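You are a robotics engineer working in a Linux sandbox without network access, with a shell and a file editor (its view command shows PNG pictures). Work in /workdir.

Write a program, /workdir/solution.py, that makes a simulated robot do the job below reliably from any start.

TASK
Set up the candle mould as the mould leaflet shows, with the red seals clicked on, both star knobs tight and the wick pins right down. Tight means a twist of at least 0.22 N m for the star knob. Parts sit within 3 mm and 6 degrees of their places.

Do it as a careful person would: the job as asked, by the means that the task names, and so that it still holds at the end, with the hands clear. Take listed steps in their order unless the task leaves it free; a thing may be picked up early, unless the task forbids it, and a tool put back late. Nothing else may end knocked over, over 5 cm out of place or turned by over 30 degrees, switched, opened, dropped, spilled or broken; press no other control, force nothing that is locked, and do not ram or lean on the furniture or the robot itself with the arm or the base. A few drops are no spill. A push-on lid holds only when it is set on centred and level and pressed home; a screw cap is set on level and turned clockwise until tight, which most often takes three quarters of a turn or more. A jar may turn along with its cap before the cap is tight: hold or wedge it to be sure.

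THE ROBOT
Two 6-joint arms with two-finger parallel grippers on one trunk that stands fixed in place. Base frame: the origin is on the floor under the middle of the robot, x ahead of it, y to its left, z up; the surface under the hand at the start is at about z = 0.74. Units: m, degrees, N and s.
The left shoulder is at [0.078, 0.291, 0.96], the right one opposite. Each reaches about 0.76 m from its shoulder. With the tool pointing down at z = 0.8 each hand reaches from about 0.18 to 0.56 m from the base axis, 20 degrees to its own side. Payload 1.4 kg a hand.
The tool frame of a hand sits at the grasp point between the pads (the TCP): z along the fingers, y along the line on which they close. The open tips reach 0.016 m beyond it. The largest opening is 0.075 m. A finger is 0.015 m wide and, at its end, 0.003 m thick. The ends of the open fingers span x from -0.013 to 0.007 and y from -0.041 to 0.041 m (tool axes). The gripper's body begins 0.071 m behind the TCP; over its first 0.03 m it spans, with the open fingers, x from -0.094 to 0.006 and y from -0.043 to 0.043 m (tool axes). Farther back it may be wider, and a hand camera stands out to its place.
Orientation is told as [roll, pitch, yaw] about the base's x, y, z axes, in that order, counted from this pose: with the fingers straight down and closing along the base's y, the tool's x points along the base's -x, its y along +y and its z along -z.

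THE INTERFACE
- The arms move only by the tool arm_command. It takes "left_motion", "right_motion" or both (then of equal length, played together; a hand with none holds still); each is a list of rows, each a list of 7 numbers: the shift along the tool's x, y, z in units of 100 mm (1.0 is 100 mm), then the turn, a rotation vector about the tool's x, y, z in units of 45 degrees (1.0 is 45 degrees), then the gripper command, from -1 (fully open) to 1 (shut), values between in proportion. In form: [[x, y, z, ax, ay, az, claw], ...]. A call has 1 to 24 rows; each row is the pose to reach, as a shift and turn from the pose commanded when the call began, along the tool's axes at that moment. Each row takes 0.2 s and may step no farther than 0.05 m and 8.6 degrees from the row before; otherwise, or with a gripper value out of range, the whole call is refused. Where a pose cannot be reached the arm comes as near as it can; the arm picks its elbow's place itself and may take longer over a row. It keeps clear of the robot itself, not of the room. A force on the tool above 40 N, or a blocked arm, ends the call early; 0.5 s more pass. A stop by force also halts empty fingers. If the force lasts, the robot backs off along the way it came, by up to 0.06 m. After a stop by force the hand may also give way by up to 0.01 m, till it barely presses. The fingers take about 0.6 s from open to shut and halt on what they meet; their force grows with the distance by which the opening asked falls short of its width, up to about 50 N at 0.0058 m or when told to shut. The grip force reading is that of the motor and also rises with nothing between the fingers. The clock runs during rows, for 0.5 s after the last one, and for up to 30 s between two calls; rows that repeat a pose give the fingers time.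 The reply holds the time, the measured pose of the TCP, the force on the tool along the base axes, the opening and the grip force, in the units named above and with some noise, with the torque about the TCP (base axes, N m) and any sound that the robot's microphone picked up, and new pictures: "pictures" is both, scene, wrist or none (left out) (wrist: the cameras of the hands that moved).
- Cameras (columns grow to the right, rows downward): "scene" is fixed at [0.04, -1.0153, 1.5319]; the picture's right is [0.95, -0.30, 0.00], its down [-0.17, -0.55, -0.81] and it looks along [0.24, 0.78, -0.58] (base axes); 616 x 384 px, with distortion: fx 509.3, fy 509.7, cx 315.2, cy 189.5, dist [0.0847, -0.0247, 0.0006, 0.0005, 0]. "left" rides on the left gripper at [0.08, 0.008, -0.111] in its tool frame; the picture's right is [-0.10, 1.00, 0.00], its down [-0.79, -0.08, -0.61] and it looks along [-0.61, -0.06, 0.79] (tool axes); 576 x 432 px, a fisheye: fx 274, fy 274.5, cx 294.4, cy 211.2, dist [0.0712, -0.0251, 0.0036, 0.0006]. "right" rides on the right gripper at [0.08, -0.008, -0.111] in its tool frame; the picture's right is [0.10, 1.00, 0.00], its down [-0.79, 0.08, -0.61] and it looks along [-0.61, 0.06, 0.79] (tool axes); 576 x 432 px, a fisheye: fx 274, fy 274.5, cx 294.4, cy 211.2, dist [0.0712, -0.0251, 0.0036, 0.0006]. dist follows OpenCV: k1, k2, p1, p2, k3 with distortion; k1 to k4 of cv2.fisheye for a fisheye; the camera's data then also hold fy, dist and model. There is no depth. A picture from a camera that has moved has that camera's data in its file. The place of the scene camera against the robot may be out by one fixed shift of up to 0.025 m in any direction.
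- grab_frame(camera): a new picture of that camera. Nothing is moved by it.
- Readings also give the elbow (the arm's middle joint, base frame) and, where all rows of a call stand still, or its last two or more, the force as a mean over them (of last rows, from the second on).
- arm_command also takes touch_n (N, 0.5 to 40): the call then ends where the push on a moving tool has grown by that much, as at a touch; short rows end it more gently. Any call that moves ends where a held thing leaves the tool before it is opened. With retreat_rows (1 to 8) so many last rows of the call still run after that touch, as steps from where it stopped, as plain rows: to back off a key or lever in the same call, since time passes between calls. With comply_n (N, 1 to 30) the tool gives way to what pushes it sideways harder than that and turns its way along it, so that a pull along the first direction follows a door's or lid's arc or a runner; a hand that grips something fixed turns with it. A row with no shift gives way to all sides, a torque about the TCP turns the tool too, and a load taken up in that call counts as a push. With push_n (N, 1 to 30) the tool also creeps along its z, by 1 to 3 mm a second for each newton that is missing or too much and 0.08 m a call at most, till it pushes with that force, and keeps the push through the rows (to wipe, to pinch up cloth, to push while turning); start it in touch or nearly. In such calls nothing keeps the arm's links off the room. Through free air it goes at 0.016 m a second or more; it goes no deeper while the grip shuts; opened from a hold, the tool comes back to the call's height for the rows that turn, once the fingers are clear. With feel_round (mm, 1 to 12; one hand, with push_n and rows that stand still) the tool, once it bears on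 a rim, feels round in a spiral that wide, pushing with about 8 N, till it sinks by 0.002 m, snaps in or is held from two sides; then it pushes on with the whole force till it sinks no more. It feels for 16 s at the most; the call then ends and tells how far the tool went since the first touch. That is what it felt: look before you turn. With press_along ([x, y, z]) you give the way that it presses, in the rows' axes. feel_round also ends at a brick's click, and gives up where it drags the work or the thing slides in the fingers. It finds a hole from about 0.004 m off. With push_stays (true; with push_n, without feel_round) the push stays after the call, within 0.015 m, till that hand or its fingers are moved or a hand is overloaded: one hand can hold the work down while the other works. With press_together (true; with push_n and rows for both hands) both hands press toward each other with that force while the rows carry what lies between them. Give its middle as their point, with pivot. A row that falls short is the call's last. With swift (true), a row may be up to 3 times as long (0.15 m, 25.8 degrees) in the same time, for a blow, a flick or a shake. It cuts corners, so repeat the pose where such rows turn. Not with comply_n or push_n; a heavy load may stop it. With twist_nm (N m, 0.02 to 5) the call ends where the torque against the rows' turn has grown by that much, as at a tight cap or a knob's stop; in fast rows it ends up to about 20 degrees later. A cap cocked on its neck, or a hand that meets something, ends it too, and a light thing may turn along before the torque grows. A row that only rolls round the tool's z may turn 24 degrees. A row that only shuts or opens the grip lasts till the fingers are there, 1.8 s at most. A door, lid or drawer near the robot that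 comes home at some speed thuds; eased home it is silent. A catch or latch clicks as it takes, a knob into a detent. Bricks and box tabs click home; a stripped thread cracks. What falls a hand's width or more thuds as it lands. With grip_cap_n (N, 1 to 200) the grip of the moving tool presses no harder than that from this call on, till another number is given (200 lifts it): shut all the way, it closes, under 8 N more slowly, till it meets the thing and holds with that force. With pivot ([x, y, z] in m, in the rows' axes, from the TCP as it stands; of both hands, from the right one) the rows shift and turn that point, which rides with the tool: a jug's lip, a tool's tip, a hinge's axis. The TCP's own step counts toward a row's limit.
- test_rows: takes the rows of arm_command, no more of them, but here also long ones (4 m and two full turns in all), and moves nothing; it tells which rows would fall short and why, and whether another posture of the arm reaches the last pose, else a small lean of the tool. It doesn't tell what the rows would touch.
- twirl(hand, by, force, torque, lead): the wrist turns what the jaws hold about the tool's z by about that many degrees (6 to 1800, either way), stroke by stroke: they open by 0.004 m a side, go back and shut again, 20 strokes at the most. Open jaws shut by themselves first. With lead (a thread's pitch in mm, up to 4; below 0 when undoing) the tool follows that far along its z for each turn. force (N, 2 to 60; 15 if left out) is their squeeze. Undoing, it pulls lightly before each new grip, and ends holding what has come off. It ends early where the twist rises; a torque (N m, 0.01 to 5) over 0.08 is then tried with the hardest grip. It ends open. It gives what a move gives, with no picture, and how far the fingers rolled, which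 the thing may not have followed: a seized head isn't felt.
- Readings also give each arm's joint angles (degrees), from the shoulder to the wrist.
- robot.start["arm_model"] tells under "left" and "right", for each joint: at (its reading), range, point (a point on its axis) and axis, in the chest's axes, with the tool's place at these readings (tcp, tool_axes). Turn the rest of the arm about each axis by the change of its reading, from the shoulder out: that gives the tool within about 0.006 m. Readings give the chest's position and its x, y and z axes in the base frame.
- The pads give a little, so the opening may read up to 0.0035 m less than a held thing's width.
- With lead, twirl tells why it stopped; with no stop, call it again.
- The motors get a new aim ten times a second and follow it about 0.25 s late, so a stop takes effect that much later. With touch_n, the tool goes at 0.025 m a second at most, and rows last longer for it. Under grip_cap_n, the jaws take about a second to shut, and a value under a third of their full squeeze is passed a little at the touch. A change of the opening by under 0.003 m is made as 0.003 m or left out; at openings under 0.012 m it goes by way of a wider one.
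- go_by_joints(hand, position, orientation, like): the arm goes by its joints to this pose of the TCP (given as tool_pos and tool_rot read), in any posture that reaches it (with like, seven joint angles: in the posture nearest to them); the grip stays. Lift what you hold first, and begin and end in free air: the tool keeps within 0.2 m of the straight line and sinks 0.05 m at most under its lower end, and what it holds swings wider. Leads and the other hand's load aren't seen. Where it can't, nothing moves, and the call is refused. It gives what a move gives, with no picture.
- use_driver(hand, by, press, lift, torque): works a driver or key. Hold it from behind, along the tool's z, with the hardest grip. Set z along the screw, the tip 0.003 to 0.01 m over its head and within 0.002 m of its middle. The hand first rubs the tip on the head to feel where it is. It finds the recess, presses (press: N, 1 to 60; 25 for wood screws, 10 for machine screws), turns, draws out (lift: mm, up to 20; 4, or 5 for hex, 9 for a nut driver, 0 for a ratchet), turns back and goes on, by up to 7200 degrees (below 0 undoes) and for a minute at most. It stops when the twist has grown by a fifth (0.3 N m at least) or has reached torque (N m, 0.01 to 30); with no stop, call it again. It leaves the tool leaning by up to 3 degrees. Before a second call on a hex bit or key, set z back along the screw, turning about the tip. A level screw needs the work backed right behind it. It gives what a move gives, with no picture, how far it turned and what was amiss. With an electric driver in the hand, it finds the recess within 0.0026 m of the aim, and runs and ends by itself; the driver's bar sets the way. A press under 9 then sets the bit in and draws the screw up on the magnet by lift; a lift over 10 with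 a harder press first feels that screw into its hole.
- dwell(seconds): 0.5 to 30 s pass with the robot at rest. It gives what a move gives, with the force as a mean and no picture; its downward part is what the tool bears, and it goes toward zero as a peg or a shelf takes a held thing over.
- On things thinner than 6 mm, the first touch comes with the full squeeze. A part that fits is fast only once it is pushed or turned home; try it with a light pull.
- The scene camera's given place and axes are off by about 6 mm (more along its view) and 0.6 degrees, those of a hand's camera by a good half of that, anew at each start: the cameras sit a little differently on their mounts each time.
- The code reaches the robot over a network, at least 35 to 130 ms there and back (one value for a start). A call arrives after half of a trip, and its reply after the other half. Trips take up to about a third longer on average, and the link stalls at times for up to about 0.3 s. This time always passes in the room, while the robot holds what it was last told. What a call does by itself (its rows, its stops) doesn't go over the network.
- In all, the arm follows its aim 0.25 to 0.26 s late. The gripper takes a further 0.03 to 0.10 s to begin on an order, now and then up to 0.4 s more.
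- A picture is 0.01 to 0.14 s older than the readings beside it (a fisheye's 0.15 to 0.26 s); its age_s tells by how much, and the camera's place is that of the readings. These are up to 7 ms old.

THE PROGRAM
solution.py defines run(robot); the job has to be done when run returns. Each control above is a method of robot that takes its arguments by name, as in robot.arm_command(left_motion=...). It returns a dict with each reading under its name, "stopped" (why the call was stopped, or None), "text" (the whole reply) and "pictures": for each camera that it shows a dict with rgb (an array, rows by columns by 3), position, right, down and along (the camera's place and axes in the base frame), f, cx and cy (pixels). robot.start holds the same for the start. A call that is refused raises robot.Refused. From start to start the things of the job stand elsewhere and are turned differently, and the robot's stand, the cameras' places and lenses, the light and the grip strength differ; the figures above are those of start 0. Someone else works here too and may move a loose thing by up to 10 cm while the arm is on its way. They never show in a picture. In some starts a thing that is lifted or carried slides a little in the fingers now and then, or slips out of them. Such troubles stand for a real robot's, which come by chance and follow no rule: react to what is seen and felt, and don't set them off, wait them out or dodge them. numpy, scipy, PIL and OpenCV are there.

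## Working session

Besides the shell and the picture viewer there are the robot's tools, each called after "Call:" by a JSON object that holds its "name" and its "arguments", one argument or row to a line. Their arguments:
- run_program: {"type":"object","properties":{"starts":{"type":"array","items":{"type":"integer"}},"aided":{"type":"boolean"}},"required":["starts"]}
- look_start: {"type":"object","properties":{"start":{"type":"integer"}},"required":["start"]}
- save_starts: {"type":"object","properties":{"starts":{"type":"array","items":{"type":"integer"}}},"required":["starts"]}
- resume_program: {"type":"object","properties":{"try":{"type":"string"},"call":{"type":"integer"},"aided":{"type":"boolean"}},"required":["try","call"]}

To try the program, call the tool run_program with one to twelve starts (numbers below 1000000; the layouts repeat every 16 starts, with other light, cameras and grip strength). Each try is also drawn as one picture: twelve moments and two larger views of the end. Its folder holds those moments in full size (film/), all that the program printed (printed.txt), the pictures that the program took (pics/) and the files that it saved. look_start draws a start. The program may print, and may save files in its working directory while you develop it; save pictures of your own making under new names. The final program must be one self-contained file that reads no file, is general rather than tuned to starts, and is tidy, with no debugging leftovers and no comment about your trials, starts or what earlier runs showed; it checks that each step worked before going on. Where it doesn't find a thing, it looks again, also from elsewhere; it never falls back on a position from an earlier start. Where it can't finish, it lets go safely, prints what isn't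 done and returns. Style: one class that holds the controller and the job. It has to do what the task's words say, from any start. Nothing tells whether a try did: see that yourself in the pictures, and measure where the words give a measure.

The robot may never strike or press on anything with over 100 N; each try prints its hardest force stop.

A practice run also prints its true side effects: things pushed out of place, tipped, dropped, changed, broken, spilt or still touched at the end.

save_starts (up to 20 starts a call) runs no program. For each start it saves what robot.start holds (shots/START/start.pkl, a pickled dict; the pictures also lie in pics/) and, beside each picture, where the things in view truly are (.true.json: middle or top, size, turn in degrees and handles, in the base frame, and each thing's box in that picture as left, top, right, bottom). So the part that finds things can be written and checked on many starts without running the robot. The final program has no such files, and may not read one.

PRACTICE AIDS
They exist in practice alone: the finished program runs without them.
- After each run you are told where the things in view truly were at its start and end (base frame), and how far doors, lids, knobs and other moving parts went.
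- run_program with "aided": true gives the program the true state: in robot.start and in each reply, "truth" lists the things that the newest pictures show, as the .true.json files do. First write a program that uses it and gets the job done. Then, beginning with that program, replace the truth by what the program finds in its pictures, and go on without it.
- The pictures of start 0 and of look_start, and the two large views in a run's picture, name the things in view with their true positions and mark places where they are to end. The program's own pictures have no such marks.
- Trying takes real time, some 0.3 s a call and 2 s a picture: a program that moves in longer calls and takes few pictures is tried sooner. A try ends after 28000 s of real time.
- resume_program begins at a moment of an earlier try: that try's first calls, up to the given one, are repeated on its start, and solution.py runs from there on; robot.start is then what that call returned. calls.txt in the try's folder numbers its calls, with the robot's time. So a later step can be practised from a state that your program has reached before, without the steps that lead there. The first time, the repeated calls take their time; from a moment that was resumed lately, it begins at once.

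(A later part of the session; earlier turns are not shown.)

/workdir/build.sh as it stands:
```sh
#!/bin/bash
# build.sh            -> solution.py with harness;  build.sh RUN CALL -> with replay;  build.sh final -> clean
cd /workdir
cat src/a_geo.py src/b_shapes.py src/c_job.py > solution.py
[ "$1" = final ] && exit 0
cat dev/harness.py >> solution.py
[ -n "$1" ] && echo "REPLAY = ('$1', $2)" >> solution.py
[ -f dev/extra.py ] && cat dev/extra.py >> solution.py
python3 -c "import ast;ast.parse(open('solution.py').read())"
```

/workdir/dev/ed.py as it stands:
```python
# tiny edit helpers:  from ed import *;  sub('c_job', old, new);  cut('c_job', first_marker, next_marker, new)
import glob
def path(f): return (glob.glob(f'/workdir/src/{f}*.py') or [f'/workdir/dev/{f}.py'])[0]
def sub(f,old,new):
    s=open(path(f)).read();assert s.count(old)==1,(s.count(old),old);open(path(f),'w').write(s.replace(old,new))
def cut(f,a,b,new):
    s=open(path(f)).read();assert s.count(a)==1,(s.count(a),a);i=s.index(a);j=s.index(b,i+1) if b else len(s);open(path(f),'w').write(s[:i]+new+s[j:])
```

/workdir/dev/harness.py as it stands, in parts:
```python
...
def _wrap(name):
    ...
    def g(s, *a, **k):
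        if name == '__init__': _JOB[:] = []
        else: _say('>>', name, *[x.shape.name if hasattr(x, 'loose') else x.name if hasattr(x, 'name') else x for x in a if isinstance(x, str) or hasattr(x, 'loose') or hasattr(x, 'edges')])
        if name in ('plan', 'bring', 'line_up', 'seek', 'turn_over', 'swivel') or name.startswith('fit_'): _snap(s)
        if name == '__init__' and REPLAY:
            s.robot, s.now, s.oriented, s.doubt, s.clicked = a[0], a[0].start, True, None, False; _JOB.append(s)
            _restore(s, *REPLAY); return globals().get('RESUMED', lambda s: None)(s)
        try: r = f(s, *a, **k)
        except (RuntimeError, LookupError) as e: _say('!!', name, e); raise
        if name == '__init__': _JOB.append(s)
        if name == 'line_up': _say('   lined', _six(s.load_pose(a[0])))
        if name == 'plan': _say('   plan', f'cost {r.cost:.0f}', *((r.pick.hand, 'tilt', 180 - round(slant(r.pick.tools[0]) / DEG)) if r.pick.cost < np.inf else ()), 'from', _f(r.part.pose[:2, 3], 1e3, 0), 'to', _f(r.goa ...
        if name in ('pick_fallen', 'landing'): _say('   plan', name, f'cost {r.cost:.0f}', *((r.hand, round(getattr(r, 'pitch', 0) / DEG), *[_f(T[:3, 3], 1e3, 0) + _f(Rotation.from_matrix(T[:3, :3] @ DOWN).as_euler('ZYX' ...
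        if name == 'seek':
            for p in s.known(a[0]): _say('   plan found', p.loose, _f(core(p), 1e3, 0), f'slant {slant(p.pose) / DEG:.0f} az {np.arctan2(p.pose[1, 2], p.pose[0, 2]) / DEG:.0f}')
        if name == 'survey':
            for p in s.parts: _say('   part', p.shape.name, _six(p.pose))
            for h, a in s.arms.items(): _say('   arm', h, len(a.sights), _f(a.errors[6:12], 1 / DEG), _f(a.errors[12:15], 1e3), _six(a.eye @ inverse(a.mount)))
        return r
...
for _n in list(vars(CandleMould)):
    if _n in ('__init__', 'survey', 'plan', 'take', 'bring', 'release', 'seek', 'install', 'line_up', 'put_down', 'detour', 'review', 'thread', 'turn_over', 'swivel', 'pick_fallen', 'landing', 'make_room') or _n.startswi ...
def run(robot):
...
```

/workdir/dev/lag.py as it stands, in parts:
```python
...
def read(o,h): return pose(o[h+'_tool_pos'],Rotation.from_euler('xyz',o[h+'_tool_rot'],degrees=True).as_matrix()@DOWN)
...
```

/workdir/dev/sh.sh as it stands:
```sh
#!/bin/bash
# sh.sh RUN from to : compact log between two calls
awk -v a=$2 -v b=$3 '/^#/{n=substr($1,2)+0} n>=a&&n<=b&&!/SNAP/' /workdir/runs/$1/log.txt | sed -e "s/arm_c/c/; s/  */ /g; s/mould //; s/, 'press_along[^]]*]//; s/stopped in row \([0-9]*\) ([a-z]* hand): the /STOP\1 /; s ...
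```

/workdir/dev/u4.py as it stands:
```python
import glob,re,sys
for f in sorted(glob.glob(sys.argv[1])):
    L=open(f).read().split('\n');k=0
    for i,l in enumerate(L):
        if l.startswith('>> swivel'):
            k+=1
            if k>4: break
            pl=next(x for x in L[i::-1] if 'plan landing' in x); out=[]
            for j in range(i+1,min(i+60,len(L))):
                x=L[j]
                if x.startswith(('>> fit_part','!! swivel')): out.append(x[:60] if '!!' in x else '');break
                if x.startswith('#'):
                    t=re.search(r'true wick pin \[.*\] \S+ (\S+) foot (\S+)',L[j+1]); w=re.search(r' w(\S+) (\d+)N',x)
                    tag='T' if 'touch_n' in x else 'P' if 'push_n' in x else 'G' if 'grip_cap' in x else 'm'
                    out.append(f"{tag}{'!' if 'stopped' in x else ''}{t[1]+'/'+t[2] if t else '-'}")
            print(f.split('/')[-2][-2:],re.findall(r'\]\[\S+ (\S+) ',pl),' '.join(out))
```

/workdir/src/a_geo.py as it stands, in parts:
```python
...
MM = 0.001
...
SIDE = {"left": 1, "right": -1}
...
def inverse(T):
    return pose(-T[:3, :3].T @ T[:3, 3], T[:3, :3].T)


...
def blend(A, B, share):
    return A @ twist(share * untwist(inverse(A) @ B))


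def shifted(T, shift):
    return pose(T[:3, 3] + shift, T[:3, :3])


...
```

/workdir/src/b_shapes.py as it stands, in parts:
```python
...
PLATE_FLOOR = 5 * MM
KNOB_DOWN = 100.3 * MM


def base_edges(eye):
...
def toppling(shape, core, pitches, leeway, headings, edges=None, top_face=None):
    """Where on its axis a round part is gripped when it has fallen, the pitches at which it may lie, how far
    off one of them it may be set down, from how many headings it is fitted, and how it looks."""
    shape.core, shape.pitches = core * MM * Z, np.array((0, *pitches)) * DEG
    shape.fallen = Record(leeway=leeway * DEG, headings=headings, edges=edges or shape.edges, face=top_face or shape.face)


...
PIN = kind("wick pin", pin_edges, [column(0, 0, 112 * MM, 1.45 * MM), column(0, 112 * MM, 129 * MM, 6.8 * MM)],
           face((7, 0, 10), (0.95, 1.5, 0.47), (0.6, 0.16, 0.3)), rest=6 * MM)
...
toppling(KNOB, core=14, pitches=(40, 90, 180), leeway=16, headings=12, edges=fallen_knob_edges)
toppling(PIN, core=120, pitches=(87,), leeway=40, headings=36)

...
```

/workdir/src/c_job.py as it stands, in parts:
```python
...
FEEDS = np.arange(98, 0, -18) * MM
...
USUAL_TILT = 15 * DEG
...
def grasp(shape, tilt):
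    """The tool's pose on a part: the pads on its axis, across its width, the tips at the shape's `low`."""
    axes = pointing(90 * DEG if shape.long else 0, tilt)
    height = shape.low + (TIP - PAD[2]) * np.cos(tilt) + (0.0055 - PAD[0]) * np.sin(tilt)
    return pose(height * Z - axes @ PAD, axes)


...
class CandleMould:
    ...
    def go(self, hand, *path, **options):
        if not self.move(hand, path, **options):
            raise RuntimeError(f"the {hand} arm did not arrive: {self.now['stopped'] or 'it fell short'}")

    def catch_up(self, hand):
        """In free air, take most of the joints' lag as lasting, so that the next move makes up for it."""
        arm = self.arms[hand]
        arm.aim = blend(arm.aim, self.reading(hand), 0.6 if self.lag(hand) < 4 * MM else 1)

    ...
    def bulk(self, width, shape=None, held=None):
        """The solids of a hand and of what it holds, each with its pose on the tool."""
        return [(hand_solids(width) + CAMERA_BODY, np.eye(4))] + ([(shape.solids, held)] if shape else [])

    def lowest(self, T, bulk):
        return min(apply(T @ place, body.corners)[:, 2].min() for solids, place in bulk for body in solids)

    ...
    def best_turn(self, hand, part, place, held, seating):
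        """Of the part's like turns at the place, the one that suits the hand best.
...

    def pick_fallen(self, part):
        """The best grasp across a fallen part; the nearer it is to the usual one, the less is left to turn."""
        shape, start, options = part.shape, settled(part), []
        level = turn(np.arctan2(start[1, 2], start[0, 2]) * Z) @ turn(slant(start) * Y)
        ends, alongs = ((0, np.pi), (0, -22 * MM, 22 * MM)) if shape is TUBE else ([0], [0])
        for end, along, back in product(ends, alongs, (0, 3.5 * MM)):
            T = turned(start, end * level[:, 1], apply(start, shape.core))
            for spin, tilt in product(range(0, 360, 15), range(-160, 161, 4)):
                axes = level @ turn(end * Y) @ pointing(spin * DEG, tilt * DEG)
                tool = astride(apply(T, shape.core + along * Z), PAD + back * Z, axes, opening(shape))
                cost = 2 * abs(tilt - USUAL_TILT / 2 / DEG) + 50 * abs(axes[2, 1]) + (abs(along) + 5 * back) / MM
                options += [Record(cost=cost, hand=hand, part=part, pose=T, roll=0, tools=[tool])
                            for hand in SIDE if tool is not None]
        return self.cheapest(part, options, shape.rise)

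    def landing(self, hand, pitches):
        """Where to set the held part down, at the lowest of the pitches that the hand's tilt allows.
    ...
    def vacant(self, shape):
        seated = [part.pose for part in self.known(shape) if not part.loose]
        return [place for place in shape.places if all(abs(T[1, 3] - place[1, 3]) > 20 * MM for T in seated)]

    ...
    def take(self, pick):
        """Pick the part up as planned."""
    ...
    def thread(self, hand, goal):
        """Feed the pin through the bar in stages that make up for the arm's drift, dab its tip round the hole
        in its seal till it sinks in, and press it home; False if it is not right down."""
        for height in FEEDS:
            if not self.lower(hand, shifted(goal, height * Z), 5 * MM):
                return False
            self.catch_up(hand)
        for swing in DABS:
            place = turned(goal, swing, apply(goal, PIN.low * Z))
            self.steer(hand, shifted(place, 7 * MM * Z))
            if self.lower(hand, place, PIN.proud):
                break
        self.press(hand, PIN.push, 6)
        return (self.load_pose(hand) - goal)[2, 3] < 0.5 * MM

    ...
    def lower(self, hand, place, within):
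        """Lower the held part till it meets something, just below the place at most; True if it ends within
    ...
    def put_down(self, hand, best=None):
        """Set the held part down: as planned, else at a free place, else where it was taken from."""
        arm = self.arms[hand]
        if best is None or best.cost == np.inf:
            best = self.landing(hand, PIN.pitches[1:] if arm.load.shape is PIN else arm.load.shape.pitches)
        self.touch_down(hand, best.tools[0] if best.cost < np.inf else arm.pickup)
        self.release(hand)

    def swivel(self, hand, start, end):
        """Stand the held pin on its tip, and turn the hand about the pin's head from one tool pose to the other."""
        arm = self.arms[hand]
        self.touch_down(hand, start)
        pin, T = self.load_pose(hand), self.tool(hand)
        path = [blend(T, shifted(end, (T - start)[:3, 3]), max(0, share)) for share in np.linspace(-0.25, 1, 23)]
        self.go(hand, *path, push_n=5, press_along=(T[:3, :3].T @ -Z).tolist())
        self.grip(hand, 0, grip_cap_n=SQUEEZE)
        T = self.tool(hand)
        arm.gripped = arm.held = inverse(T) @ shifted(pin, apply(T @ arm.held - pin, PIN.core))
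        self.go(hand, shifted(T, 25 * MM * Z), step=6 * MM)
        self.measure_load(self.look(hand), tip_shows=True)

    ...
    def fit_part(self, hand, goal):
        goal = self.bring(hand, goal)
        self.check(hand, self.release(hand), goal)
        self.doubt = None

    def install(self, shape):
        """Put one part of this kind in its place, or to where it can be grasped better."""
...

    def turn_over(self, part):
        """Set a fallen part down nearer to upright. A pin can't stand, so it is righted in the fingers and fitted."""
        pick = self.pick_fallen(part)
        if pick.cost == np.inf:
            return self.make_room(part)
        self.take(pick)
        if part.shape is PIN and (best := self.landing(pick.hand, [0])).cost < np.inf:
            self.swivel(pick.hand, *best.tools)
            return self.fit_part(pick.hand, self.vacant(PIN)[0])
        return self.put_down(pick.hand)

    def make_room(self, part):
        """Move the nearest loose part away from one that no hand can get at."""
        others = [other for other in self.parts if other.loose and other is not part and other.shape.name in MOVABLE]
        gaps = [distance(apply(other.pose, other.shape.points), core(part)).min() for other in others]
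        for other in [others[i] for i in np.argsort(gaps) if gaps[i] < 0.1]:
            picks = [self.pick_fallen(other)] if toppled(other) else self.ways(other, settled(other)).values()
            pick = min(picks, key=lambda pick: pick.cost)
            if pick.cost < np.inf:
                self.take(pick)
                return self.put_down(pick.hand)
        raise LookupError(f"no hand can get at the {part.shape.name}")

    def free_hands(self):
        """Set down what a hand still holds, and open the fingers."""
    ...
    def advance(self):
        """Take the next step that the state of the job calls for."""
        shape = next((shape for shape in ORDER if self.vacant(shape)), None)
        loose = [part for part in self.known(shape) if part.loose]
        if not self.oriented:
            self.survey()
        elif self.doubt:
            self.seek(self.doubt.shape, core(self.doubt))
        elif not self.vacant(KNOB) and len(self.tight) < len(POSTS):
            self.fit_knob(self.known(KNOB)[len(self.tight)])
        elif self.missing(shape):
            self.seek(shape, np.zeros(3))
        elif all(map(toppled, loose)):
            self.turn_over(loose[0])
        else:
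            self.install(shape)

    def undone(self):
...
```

```bash
cd /workdir && dev/sh.sh 032_start64 505 560 200 | grep -v "fit wick bar\|fit_load\|fit pouring\|true wick bar" | head -130
```

```text
#505 1096s r c3 [-147.1 0.4 20.1] [90 35 -0] F [0 2 1] [-0.01 -0.03 -0.01] w32.0 0N 
#506 1097s r c2 {'grip_cap_n': 60} [-146.8 -0.0 20.1] [90 35 0] F [0 1 0] [0.00 -0.03 0.02] w12.8 50N 
#507 1099s r c9 [-146.2 1.8 70.6] [90 35 0] load[-147.0 -120.0 51.5][-66.6 67.1 70.5] F [0 0 -1] [0.02 0.02 -0.01] w12.8 50N 
 true wick pin [-145 -56 55] 3.0 87 foot 41
>> landing right
 plan landing cost 6 right 0 [-106 139 123][60 -52 -0] [-104 143 130][60 -15 0]
>> swivel right
#508 1105s r c24 [-105.2 137.7 176.3] [60 -52 0] load[-99.3 148.2 53.6][0.0 0.1 59.7] F [-0 0 2] [-0.02 0.03 0.00] w12.8 50N 
 true wick pin [-98 149 118] 16.0 0 foot 54
#509 1106s r c1 [-105.3 138.1 146.9] [60 -52 0] load[-99.4 148.5 24.1][0.0 0.1 59.7] F [0 -1 1] [-0.02 0.03 0.01] w12.8 50N 
 true wick pin [-98 150 89] 16.0 0 foot 24
#510 1107s r c2 {'grip_cap_n': 12} [-105.3 138.4 146.9] [60 -52 -0] load[-99.4 148.6 24.1][-0.1 0.2 59.8] F [-2 -1 -0] [0.00 0.01 -0.01] w13.3 12N 
 true wick pin [-98 150 89] 16.0 0 foot 24
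#511 1110s r c10 {'touch_n': 4} [-105.8 142.1 121.7] [60 -53 0] load[-99.4 154.4 -0.8][0.7 -0.5 60.1] F [0 0 3] [-0.09 0.05 0.01] w13.3 13N 
 true wick pin [-99 152 65] 16.0 1 foot 0
#512 1110s r c1 {'touch_n': 4} [-105.8 142.1 121.7] [60 -53 0] load[-99.3 154.3 -0.8][0.6 -0.6 60.0] F [-1 -0 3] [-0.07 0.00 -0.01] w13.3 13N 
 true wick pin [-99 152 65] 16.0 1 foot 0
#513 1115s r c23 {'push_n': 5} [-91.7 168.8 120.2] [60 -22 0] load[-117.3 125.4 7.6][-15.3 27.2 59.1] F [0 0 8] [0.14 -0.05 0.02] w13.3 13N 
 true wick pin [-91 166 62] 14.0 16 foot -3
#514 1116s r c2 {'grip_cap_n': 60} [-91.7 168.8 120.1] [60 -22 0] load[-117.3 125.1 7.6][-15.4 27.2 59.0] F [1 1 8] [0.10 -0.04 0.03] w12.8 50N 
 true wick pin [-91 166 62] 14.0 16 foot -3
#515 1118s r c5 [-104.7 149.4 132.6] [60 -15 0] load[-107.4 146.2 3.8][-2.8 5.5 59.8] F [1 0 1] [0.02 0.00 0.00] w12.8 50N 
 true wick pin [-110 139 73] 13.0 23 foot 9
#516 1119s r c1P [-104.7 149.4 132.5] [60 -15 0] load[-107.4 146.2 3.7][-2.8 5.5 59.8] F [0 -0 -1] [0.05 -0.05 0.02] w12.8 50N 
 true wick pin [-110 139 73] 13.0 23 foot 9
 fit wick pin v[516] s0.98/86 b0.1 [-110.3 145.0 5.9][-2.9 7.4 59.5] d [-3.0 -1.2 2.2] [-1.0 1.5 -0.3]
 fit wick pin v[516] s0.98/86 b0.1 [-110.3 145.0 5.9][-2.8 7.4 59.5] d [-3.0 -1.2 2.2] [-1.0 1.5 -0.3]
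 fit wick pin v[516] s1.00/83 b0.1 [-123.0 119.1 12.7][-11.3 19.8 58.7] d [-1.7 1.9 1.1] [0.4 0.8 -0.7]
 fit wick pin v[516] s1.00/83 b0.1 [-123.0 119.1 12.7][-11.3 19.8 58.7] d [-1.7 1.8 1.1] [0.3 0.8 -0.7]
>> fit_part right
>> bring right
#517 1124s r c24 [-25.2 44.9 270.9] [-13 -38 -1] load[-15.9 40.4 146.5][-1.0 0.8 -14.8] F [2 2 1] [-0.02 0.05 0.02] w12.8 50N 
 true wick pin [-14 42 211] -59.0 1 foot 146
>> line_up right
#518 1125s r c1P [-25.3 44.9 270.8] [-13 -38 -1] load[-16.0 40.4 146.4][-1.0 0.8 -14.8] F [2 2 0] [0.02 0.01 0.03] w12.8 50N 
 true wick pin [-14 42 211] -59.0 1 foot 146
 fit wick pin v[518] s0.90/83 b0.1 [-10.4 39.6 146.5][-1.1 -0.8 -14.9] d [2.8 1.8 1.3] [0.9 -0.9 -0.3]
 fit wick pin v[518] s0.90/83 b0.1 [-10.5 39.6 146.5][-1.1 -0.8 -14.9] d [2.7 1.8 1.3] [0.9 -0.8 -0.3]
 fit wick pin v[518] s0.89/83 b0.1 [-10.4 39.6 146.5][-1.1 -0.8 -14.9] d [2.7 1.8 1.3] [0.9 -0.8 -0.3]
 fit wick pin v[518] s0.90/83 b0.1 [-10.3 39.6 146.5][-1.1 -0.9 -14.9] d [2.9 1.8 1.3] [0.9 -0.9 -0.3]
 lined [-13.9 40.3 146.5][-1.0 0.9 -15.0]
#519 1127s r c7 [-10.2 32.1 260.9] [-15 -39 -0] load[2.4 28.6 136.7][-0.2 -0.4 -15.5] F [2 2 1] [-0.03 0.02 0.03] w12.8 50N 
 true wick pin [1 30 201] -59.0 1 foot 136
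>> line_up right
#520 1128s r c1P [-10.1 31.8 260.6] [-14 -39 0] load[2.6 28.5 136.5][-0.2 -0.4 -15.3] F [0 2 0] [0.02 0.01 -0.03] w12.8 50N 
 true wick pin [1 30 201] -59.0 0 foot 136
 fit wick pin v[520] s0.86/83 b0.1 [3.7 28.3 136.6][-0.2 -1.2 -15.4] d [0.6 2.1 1.3] [1.1 -0.0 -0.3]
 fit wick pin v[520] s0.86/83 b0.1 [3.8 28.3 136.6][-0.2 -1.3 -15.4] d [0.7 2.1 1.3] [1.1 -0.1 -0.3]
#521 1129s r c1 [-10.8 32.5 260.3] [-14 -38 -0] load[1.5 29.1 136.2][-0.2 -0.4 -15.4] F [2 1 1] [-0.01 0.00 0.02] w12.8 50N 
 true wick pin [1 30 201] -59.0 0 foot 136
#522 1130s r c1P [-10.8 32.6 260.4] [-14 -38 -0] load[1.5 29.2 136.3][-0.2 -0.4 -15.4] F [1 2 1] [-0.01 -0.01 0.00] w12.8 50N 
 true wick pin [1 30 201] -59.0 0 foot 136
 fit wick pin v[522] s0.81/83 b0.1 [3.7 28.1 136.4][-0.3 -1.1 -15.4] d [0.7 2.0 1.4] [1.0 -0.0 -0.3]
 fit wick pin v[522] s0.83/83 b0.1 [3.6 28.1 136.4][-0.3 -1.1 -15.4] d [0.6 2.1 1.4] [1.0 0.0 -0.3]
#523 1131s r c1 [-10.9 32.3 259.2] [-15 -38 0] load[0.9 29.6 135.0][0.1 -0.1 -15.2] F [2 1 1] [-0.01 -0.01 -0.04] w12.8 50N 
 true wick pin [-1 31 199] -59.0 0 foot 134
#524 1131s r c1P [-10.9 32.3 259.2] [-15 -38 0] load[0.9 29.6 135.0][0.1 -0.1 -15.2] F [1 2 0] [-0.01 0.02 -0.05] w12.8 50N 
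 true wick pin [-1 31 199] -59.0 0 foot 134
 fit wick pin v[524] s0.90/83 b0.1 [2.4 29.8 135.1][0.1 -1.2 -15.2] d [1.4 2.0 1.4] [1.0 -0.3 -0.3]
 fit wick pin v[524] s0.90/83 b0.1 [2.4 29.8 135.1][0.1 -1.1 -15.2] d [1.3 2.1 1.4] [1.0 -0.3 -0.3]
 lined [0.2 30.2 135.0][0.2 -0.1 -15.2]
>> thread right
#525 1134s r c7 {'touch_n': 5} [-11.4 32.5 240.4] [-14 -38 0] load[0.4 29.9 116.2][0.1 -0.1 -15.1] F [1 1 1] [-0.04 0.01 -0.03] w12.8 50N 
 true wick pin [-1 31 181] -59.0 0 foot 116
#526 1135s r c6 {'touch_n': 5} [-12.0 32.7 225.1] [-14 -38 0] load[-0.3 30.1 100.9][0.1 -0.0 -14.8] F [1 1 0] [-0.02 0.03 0.02] w12.8 50N 
 true wick pin [-1 31 166] -59.0 0 foot 101
#527 1137s r c7 {'touch_n': 5} [-12.3 33.4 204.9] [-14 -38 0] load[-0.5 30.8 80.8][0.1 -0.1 -14.8] F [-1 -1 0] [-0.02 -0.01 0.00] w12.8 49N 
 true wick pin [-1 31 146] -59.0 0 foot 81
#528 1139s r c7 {'touch_n': 5} [-11.3 33.2 186.6] [-14 -38 0] load[0.3 30.3 62.5][-0.1 -0.0 -14.8] F [0 0 0] [0.00 0.06 -0.02] w12.8 50N 
 true wick pin [0 31 128] -59.0 0 foot 63
#529 1141s r c7 {'touch_n': 5} [-11.6 33.3 169.7] [-14 -38 0] load[0.0 30.4 45.6][-0.1 -0.0 -14.8] F [0 0 1] [-0.03 0.03 0.02] w12.8 50N 
 true wick pin [0 31 111] -59.0 0 foot 46
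#530 1143s r c7 {'touch_n': 5} [-11.4 32.3 149.8] [-14 -38 0] load[0.3 29.4 25.6][-0.1 -0.0 -14.9] F [1 -0 -0] [-0.03 0.04 -0.01] w12.8 50N 
 true wick pin [0 30 90] -59.0 0 foot 26
#531 1144s r c1 [-11.3 32.6 150.3] [-14 -38 0] load[0.4 29.6 26.1][-0.1 -0.0 -14.9] F [-1 -1 0] [-0.01 0.00 0.02] w12.8 50N 
 true wick pin [0 31 91] -59.0 0 foot 26
#532 1145s r c3 {'touch_n': 5} [-10.0 33.1 150.7] [-14 -39 0] load[2.6 30.2 26.6][0.0 -0.4 -15.0] F [-0 -1 -1] [-0.06 0.02 -0.04] w12.9 50N STOP3 force on the tool changed by
 true wick pin [0 31 92] -60.0 2 foot 27
#533 1146s r c3 {'touch_n': 5} [-10.4 32.7 149.2] [-14 -38 0] load[1.8 29.8 25.1][-0.0 -0.2 -15.1] F [-1 -1 -1] [0.00 -0.06 -0.03] w12.8 50N STOP3 force on the tool changed by
 true wick pin [0 31 90] -60.0 1 foot 25
#534 1147s r c1 [-10.7 33.7 150.7] [-15 -37 1] load[-0.1 32.7 26.5][0.8 0.6 -15.1] F [1 2 0] [-0.02 -0.03 0.01] w12.8 50N 
 true wick pin [-2 32 91] -60.0 2 foot 26
#535 1148s r c3 {'touch_n': 5} [-10.3 33.6 149.3] [-15 -38 1] load[1.2 32.4 25.1][0.7 0.2 -15.1] F [-1 -1 -0] [0.02 -0.04 -0.04] w12.8 49N STOP3 force on the tool changed by
 true wick pin [-1 32 90] -60.0 2 foot 25
#536 1149s r c3 {'touch_n': 5} [-10.4 33.2 150.3] [-15 -38 1] load[0.9 32.4 26.1][0.9 0.2 -15.1] F [-2 -2 1] [0.02 0.00 0.00] w12.8 50N STOP2 force on the tool changed by
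 true wick pin [-1 32 91] -60.0 2 foot 26
#537 1150s r c1 [-13.1 34.0 151.6] [-14 -38 -0] load[-2.4 30.7 27.4][-0.3 0.4 -14.9] F [-1 -2 0] [0.02 0.00 0.05] w12.8 50N 
 true wick pin [-2 30 92] -60.0 2 foot 27
#538 1151s r c3 {'touch_n': 5} [-12.0 33.7 150.0] [-14 -38 -0] load[-0.6 30.0 25.9][-0.5 0.0 -14.9] F [1 -0 0] [-0.02 -0.03 0.02] w12.8 50N STOP3 force on the tool changed by
 true wick pin [-1 30 91] -60.0 2 foot 26
#539 1152s r c3 {'touch_n': 5} [-11.6 33.3 150.0] [-14 -38 -1] load[0.2 29.0 25.9][-0.7 -0.2 -15.0] F [-1 -2 -0] [0.02 -0.02 -0.05] w12.8 50N STOP3 force on the tool changed by
 true wick pin [-1 29 91] -60.0 2 foot 26
#540 1153s r c1 [-12.0 33.1 150.8] [-14 -38 -0] load[-1.5 29.8 26.6][-0.3 0.5 -15.1] F [0 0 -2] [0.01 -0.04 -0.02] w12.8 50N 
 true wick pin [-3 30 91] -60.0 2 foot 26
#541 1154s r c3 {'touch_n': 5} [-11.0 33.3 149.3] [-14 -38 0] load[0.3 30.5 25.1][-0.0 0.2 -15.2] F [-1 0 -1] [-0.01 -0.04 0.02] w12.8 49N STOP3 force on the tool changed by
 true wick pin [-1 31 90] -60.0 2 foot 25
#542 1156s r c3 {'touch_n': 5} [-11.1 32.9 149.4] [-14 -38 0] load[0.2 30.0 25.2][-0.0 0.2 -15.2] F [2 2 0] [0.06 -0.03 -0.03] w12.8 50N STOP3 force on the tool changed by
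 true wick pin [-2 31 90] -60.0 2 foot 25
#543 1156s r c1 [-12.0 33.3 150.7] [-14 -38 1] load[-1.2 31.5 26.4][0.4 0.4 -15.0] F [1 3 -1] [-0.01 -0.02 -0.01] w12.8 50N 
 true wick pin [-2 32 90] -60.0 2 foot 25
#544 1158s r c3 {'touch_n': 5} [-12.1 33.4 150.5] [-14 -38 1] load[-1.1 31.5 26.2][0.4 0.3 -14.9] F [-2 -2 -0] [-0.03 -0.04 -0.04] w12.8 50N STOP3 force on the tool changed by
 true wick pin [-2 32 91] -60.0 2 foot 26
#545 1159s r c3 {'touch_n': 5} [-12.9 33.2 150.0] [-14 -38 -0] load[-0.6 30.0 25.9][-0.2 -0.3 -14.9] F [-1 -2 -1] [-0.01 0.00 0.01] w12.8 50N STOP3 force on the tool changed by
 true wick pin [-2 30 91] -60.0 1 foot 26
#546 1159s r c1 [-12.0 32.7 151.9] [-14 -38 -0] load[-1.4 29.1 27.7][-0.5 0.4 -14.9] F [-0 -1 -0] [-0.01 -0.04 -0.02] w12.8 50N 
 true wick pin [-2 30 93] -60.0 2 foot 28
#547 1161s r c3 {'touch_n': 5} [-11.6 33.7 149.1] [-14 -38 -0] load[-0.5 30.1 24.9][-0.4 0.2 -15.0] F [1 1 2] [-0.01 0.02 0.04] w12.8 50N STOP3 force on the tool changed by
 true wick pin [-1 31 90] -60.0 2 foot 25
#548 1162s r c3 {'touch_n': 5} [-11.3 32.6 149.6] [-14 -38 -1] load[-1.0 28.7 25.4][-0.6 0.5 -15.0] F [-2 -2 -0] [0.01 -0.05 -0.02] w12.8 51N STOP3 force on the tool changed by
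 true wick pin [-2 30 91] -60.0 2 foot 26
#549 1163s r c1 [-12.8 32.6 149.5] [-14 -38 0] load[-1.0 29.8 25.3][0.0 -0.0 -15.0] F [1 2 0] [0.00 -0.01 0.01] w12.8 50N 
 true wick pin [-2 30 90] -60.0 2 foot 25
#550 1164s r c3 {'touch_n': 5} [-11.7 33.0 149.2] [-14 -38 0] load[0.7 30.3 25.1][0.1 -0.4 -14.9] F [0 0 0] [0.01 0.00 -0.02] w12.8 50N STOP2 force on the tool changed by
 true wick pin [-1 30 90] -60.0 1 foot 25
#551 1165s r c3 {'touch_n': 5} [-11.1 32.8 149.2] [-15 -39 1] load[1.6 30.6 25.2][0.3 -0.5 -15.0] F [0 2 0] [0.01 -0.01 -0.02] w12.8 50N STOP2 force on the tool changed by
 true wick pin [-1 31 90] -60.0 1 foot 25
#552 1167s r c6 {'push_n': 12} [-11.1 32.5 146.6] [-15 -39 0] load[3.1 29.5 22.7][0.1 -1.2 -15.1] F [-3 -0 11] [-0.08 0.08 0.00] w12.8 50N 
 true wick pin [0 31 89] -60.0 0 foot 25
#553 1172s r c24 [-10.7 32.6 258.3] [-14 -37 1] load[-1.0 30.9 134.0][0.4 0.9 -14.9] F [-2 -2 -3] [0.01 -0.02 0.02] w12.8 50N 
 true wick pin [-2 32 199] -60.0 2 foot 134
#554 1174s r c5 [-23.9 45.4 263.6] [-14 -37 1] load[-14.3 44.2 139.3][0.6 1.0 -14.5] F [-0 -0 -1] [0.03 -0.01 0.01] w12.8 50N 
 true wick pin [-14 43 204] -60.0 2 foot 139
>> line_up right
#555 1174s r c1P [-24.1 45.5 263.7] [-14 -37 1] load[-14.5 44.1 139.3][0.5 1.0 -14.5] F [0 1 0] [0.02 0.03 0.03] w12.8 51N 
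 true wick pin [-14 43 204] -60.0 2 foot 139
 fit wick pin v[555] s0.92/83 b0.1 [-8.5 41.3 139.8][0.4 -0.9 -14.7] d [3.3 1.6 1.3] [0.8 -1.1 -0.4]
 fit wick pin v[555] s0.92/83 b0.1 [-8.5 41.3 139.8][0.4 -0.9 -14.7] d [3.3 1.6 1.3] [0.8 -1.1 -0.4]
 fit wick pin v[555] s0.95/83 b0.1 [-11.5 41.9 139.8][0.5 0.6 -14.7] d [3.5 1.5 1.2] [0.8 -1.2 -0.4]
 fit wick pin v[555] s0.95/83 b0.1 [-11.5 41.9 139.8][0.5 0.6 -14.7] d [3.6 1.5 1.2] [0.8 -1.2 -0.4]
#556 1176s r c3 [-24.9 44.3 267.8] [-14 -39 -0] load[-14.3 40.9 143.7][-0.3 0.6 -15.0] F [-0 -1 -1] [0.03 -0.02 0.04] w12.8 50N 
```

```bash
cd /workdir && python3 - <<'E'
import sys;sys.path.insert(0,'dev')
from ed import *
sub('c_job','''        path = [blend(T, shifted(end, (T - start)[:3, 3]), max(0, share)) for share in np.linspace(-0.25, 1, 23)]
        self.go(hand, *path, push_n=5, press_along=(T[:3, :3].T @ -Z).tolist())
''','''        sink = (T - start)[2, 3] * Z - 6 * MM * Z
        self.go(hand, *[shifted(blend(start, end, share), sink) for share in np.linspace(0, 1, 20)])
''')
sub('c_job','''        in its seal till it sinks in, and press it home; False if it is not right down."""
        for height in FEEDS:
            if not self.lower(hand, shifted(goal, height * Z), 5 * MM):
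                return False
            self.catch_up(hand)
''','''        in its seal till it sinks in, and press it home; False if it is not right down.

        A pin that is held too low for the fingers to clear the bar is left hanging there, to be taken anew.
        """
        for height in FEEDS:
            if not self.lower(hand, shifted(goal, height * Z), 5 * MM):
                return False
            self.catch_up(hand)
        if self.lowest(goal @ inverse(self.arms[hand].held), self.bulk(PIN.width)) < BAR_TOP + 0.5 * MM:
            return True
''')
sub('b_shapes','''KNOB_DOWN = 100.3 * MM
''','''KNOB_DOWN = 100.3 * MM
BAR_TOP = 131.7 * MM
''') if 'KNOB_DOWN = ' in open('src/b_shapes.py').read() else print('where?')
sub('b_shapes','toppling(PIN, core=120,','toppling(PIN, core=122,')
E
./build.sh 031_start64 495
```

```text
(no output)
```

Call:
{"name": "resume_program", "arguments": {
  "try": "031_start64",
  "call": 495,
  "aided": true
}}

```text
start 64: the program ran to its end; ended at 1783 s after 330 calls; force stops 0; side effects: cm pin is still touched; picture: runs/033_start64/film.png
truly, at the start (base frame, m): mould tube middle [0.54, -0.013, 0.78], turned -60.0 degrees; wick pin middle [0.506, -0.248, 0.811], turned -63.0 degrees; mould tube middle [0.541, -0.106, 0.78], turned -84.0 degrees; wick pin middle [0.525, -0.29, 0.811], turned -63.0 degrees; pouring plate middle [0.27, 0.066, 0.747], turned -79.0 degrees; wick bar middle [0.319, -0.181, 0.746], turned -111.0 degrees; mould seal middle [0.475, 0.108, 0.75], turned 161.0 degrees; star knob middle [0.431, -0.255, 0.75], turned -90.0 degrees; mould seal middle [0.377, 0.076, 0.75], turned 3.0 degrees; star knob middle [0.407, -0.376, 0.75], turned -54.0 degrees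; scrap tray middle [0.42, -0.51, 0.752], turned -90.0 degrees; mould base middle [0.435, -0.075, 0.806], turned -90.0 degrees; pin block middle [0.515, -0.269, 0.762], turned -63.0 degrees; reed cap middle [0.46, -0.755, 0.863], turned -90.0 degrees; rusty reed middle [0.46, -0.755, 0.815], turned -90.0 degrees; loom beater middle [0.46, -0.755, 0.813], turned -90.0 degrees
truly, at the end (base frame, m): mould tube middle [0.434, -0.045, 0.794], turned -142.0 degrees; wick pin middle [0.434, -0.044, 0.825], turned -11.0 degrees; mould tube middle [0.435, -0.105, 0.794], turned 174.0 degrees; wick pin middle [0.387, 0.127, 0.805], turned -39.0 degrees; pouring plate middle [0.434, -0.074, 0.842], turned -90.0 degrees; wick bar middle [0.434, -0.074, 0.866], turned -90.0 degrees; star knob middle [0.433, 0.018, 0.85], turned -116.0 degrees; mould seal middle [0.435, -0.105, 0.764], turned -29.0 degrees; star knob middle [0.435, -0.168, 0.85], turned -58.0 degrees; mould base middle [0.434, -0.075, 0.806], turned -89.0 degrees; wing nut middle [0.46, -0.626, 0.885], turned -90.0 degrees; scrap tray middle [0.42, -0.51, 0.752], turned -90.0 degrees; mould leaflet middle [0.711, -0.075, 0.873], turned -84.0 degrees; reed cap middle [0.46, -0.755, 0.863], turned -90.0 degrees; link block middle [0.585, 0.485, 0.751], turned -90.0 degrees; pin block middle [0.516, -0.269, 0.762], turned -62.0 degrees
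Trying again: the wick pin has turned in the fingers.
Trying again: the left arm did not arrive: stopped in row 5 (left hand): the held thing left the tool; the commanded pose is now the measured one.
Trying again: the wick pin sits too far askew in the fingers.
Trying again: the wick pin sits too far askew in the fingers.
Trying again: the wick pin sits too far askew in the fingers.
Trying again: the wick pin sits too far askew in the fingers.
Trying again: the wick pin sits too far askew in the fingers.
Trying again: the left arm did not arrive: stopped in row 7 (left hand): the held thing left the tool; the commanded pose is now the measured one.
HARNESS LIMIT
```

```bash
cd /workdir; sed -i 's/if k>4: break/if k>9: break/' dev/u4.py; python3 dev/u4.py 'runs/033*/log.txt'; grep "^!! [fb]\|^>> seek\|^>> turn_over\|^   plan\|left the" runs/033_start64/log.txt | grep -v "fit_part\|found False" | cut -c1-150 | head -70
```

```text
64 ['-52', '-15'] m1/142 m1/24 G1/23 T1/0 T1/0 m33/10 G33/10 m33/33 m33/33 
64 ['-52', '-15'] m!- !! swivel the left arm did not arrive: stopped in row 5 (lef
64 ['-52', '-15'] m34/151 m0/22 G0/20 T1/0 T1/0 m6/-1 G6/-1 m6/21 m6/21 
64 ['-52', '-15'] m27/153 m0/23 G0/22 T0/0 T0/0 m7/-1 G7/-1 m8/24 m8/23 m8/23 
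64 ['-52', '-15'] m0/111 m0/23 G0/21 T1/0 T1/0 m4/-1 G5/-1 m5/21 m5/21 
64 ['-52', '-15'] m1/111 m1/21 G1/20 T1/0 T1/0 m5/-1 G5/-1 m6/20 m6/20 
64 ['-52', '-15'] m1/114 m0/25 G0/25 T2/0 T2/0 m7/-1 G7/-1 m10/16 m10/17 
64 ['-52', '-15'] m1/140 m1/23 G1/22 T1/0 T1/0 m7/-1 G7/-1 m7/20 m7/21 m7/21 
64 ['43', '-15'] m1/82 m0/23 G0/20 T0/0 T0/0 m3/0
>> turn_over wick pin
   plan pick_fallen cost 95 right 0 [-147 4 21][90 35 0]
   plan landing cost 6 right 0 [-106 138 126][60 -52 0] [-104 143 133][60 -15 0]
!! bring the wick pin has turned in the fingers
   plan landing cost 268 right 87 [-99 -152 23][-60 35 0] [-99 -151 23][-60 31 0]
>> seek wick pin
   plan found True [5 246 8] slant 87 az 60
   plan found True [-101 -148 9] slant 85 az -61
>> turn_over wick pin
   plan pick_fallen cost 91 left 0 [7 249 21][60 35 -0]
   plan landing cost 5 left 0 [-100 62 125][-90 -52 0] [-100 58 131][-90 -15 0]
#545 1180s l arm_c24  [4.9 245.8 174.6] [60 35 -0] load[-56.4 138.4 155.7][-45.3 77.9 47.4] F [-2 -0 0] [0.03 -0.06 0.01] w0.0 38N stopped in row 5 (l
!! swivel the left arm did not arrive: stopped in row 5 (left hand): the held thing left the tool; the commanded pose is now the measured one
!! turn_over the left arm did not arrive: stopped in row 5 (left hand): the held thing left the tool; the commanded pose is now the measured one
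>> seek wick pin
   plan found True [-101 -148 9] slant 85 az -61
   plan found True [-4 233 10] slant 85 az 60
>> turn_over wick pin
   plan pick_fallen cost 91 right 0 [-99 -151 21][-61 35 -0]
   plan landing cost 5 right 0 [-99 38 126][90 -52 0] [-99 42 133][90 -15 0]
>> turn_over wick pin
   plan pick_fallen cost 91 left 0 [-3 236 21][60 35 0]
   plan landing cost 4 left 0 [-100 12 125][-90 -52 0] [-100 8 132][-90 -15 0]
!! bring the wick pin sits too far askew in the fingers
   plan landing cost 347 left 87 [-99 101 21][-120 22 0] [-100 99 21][-120 31 0]
>> seek wick pin
   plan found True [-99 98 10] slant 84 az -121
>> turn_over wick pin
   plan pick_fallen cost 91 left 0 [-101 95 21][-121 35 0]
   plan landing cost 6 left 0 [-149 -37 126][-90 -52 0] [-149 -42 133][-90 -15 0]
!! bring the wick pin sits too far askew in the fingers
   plan landing cost 350 left 87 [-50 250 23][30 26 0] [-49 251 22][30 31 0]
>> seek wick pin
   plan found True [-49 250 11] slant 86 az 30
>> turn_over wick pin
   plan pick_fallen cost 98 left 0 [-46 251 21][30 35 -0]
   plan landing cost 4 left 0 [-100 13 125][-90 -52 0] [-100 8 132][-90 -15 0]
!! bring the wick pin sits too far askew in the fingers
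   plan landing cost 347 left 87 [-99 101 22][-120 25 0] [-100 99 22][-120 31 0]
>> seek wick pin
   plan found True [-99 99 9] slant 83 az -121
>> turn_over wick pin
   plan pick_fallen cost 91 left 0 [-101 97 21][-121 35 0]
   plan landing cost 6 left 0 [-148 -38 127][-90 -52 0] [-148 -43 133][-90 -15 0]
!! bring the wick pin sits too far askew in the fingers
   plan landing cost 350 left 87 [-50 250 22][30 22 0] [-48 251 22][30 31 0]
>> seek wick pin
   plan found True [-49 250 11] slant 86 az 30
>> turn_over wick pin
   plan pick_fallen cost 99 left 0 [-46 252 21][30 35 0]
   plan landing cost 4 left 0 [-101 13 127][-90 -52 0] [-101 7 134][-90 -15 0]
!! bring the wick pin sits too far askew in the fingers
   plan landing cost 347 left 87 [-99 101 22][-120 22 0] [-100 99 22][-120 31 0]
#759 1626s l arm_c21  [-98.6 13.3 285.8] [-96 -17 7] load[-85.1 19.0 155.1][10.6 1.1 -92.2] F [1 -3 2] [-0.01 0.05 0.01] w0.0 36N stopped in row 7 (le
!! put_down the left arm did not arrive: stopped in row 7 (left hand): the held thing left the tool; the commanded pose is now the measured one
>> seek wick pin
   plan found True [-184 -75 9] slant 88 az -147
>> seek wick pin
   plan found True [-183 -76 10] slant 87 az -147
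>> turn_over wick pin
   plan pick_fallen cost 194 left 0 [-186 -78 18][33 -3 0]
   plan landing cost inf
   plan landing cost 266 left 87 [-100 53 17][-90 -3 0] [-100 57 17][-90 -31 0]
>> seek wick pin
   plan found True [-99 50 10] slant 86 az 90
>> turn_over wick pin
   plan pick_fallen cost 104 left 0 [-100 59 16][-90 -43 0]
   plan landing cost 8 left 0 [-55 194 131][-120 43 0] [-50 203 133][-120 -15 0]
```

```bash
cd /workdir && python3 - <<'E'
import sys;sys.path.insert(0,'dev')
from ed import *
sub('c_job','''np.linspace(0, 1, 20)])''','''np.linspace(0, 1.12, 22)])''')
sub('c_job','''    def pick_fallen(self, part):
''','''    def pick_fallen(self, part, hands=tuple(SIDE)):
''')
sub('c_job','''                            for hand in SIDE if tool is not None]''','''                            for hand in hands if tool is not None]''')
cut('c_job','''    def turn_over(self, part):''','''    def make_room(self, part):''','''    def turn_over(self, part):
        """Set a fallen part down nearer to upright, or to where it can be grasped better."""
        pick = self.pick_fallen(part)
        if pick.cost == np.inf:
            return self.make_room(part)
        self.take(pick)
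        return self.put_down(pick.hand)

    def right_pin(self, pin):
        """A fallen pin can't be stood up, so a hand that can also fit it rights it in the fingers."""
        held = inverse(grasp(PIN, USUAL_TILT))
        ends = [self.best_turn(hand, pin, goal, held, True) for hand in SIDE for goal in self.vacant(PIN)]
        end = min(ends, key=lambda end: end.cost)
        pick = self.pick_fallen(pin, [end.hand] if end.cost < np.inf else [])
        if pick.cost == np.inf:
            return self.turn_over(pin)
        self.take(pick)
        stand = self.landing(pick.hand, [0])
        if stand.cost == np.inf:
            return self.put_down(pick.hand)
        self.swivel(pick.hand, *stand.tools)
        return self.fit_part(pick.hand, end.pose)

''')
sub('c_job','''        elif all(map(toppled, loose)):
            self.turn_over(loose[0])
        else:
            self.install(shape)
''','''        elif not all(map(toppled, loose)):
            self.install(shape)
        elif shape is PIN:
            self.right_pin(loose[0])
        else:
            self.turn_over(loose[0])
''')
sub('harness',"'seek', 'turn_over', 'swivel') or","'seek', 'turn_over', 'right_pin', 'swivel') or")
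sub('harness',"'thread', 'turn_over',","'thread', 'turn_over', 'right_pin',")
E
./build.sh; grep -n "def cheapest" -A14 src/c_job.py | head -20
```

```text
282:    def cheapest(self, part, options, lift):
283-        """The option that costs least, once the strain and the crowding at its tool poses are added."""
284-        points, best = self.obstacles(without=part), Record(cost=np.inf)
285-        for option in options:
286-            poses = [shifted(T, up * Z) for T in option.tools for up in (0, lift)]
287-            option.cost += self.strain(option.hand, poses, opening(part.shape))
288-        for option in sorted(options, key=lambda option: option.cost):
289-            if option.cost < best.cost:
290-                option.cost += sum(self.crowding(option.hand, T, part.shape, points) for T in option.tools)
291-                best = option if option.cost < best.cost else best
292-        return best
293-
294-    def best_turn(self, hand, part, place, held, seating):
295-        """Of the part's like turns at the place, the one that suits the hand best.
296-
```

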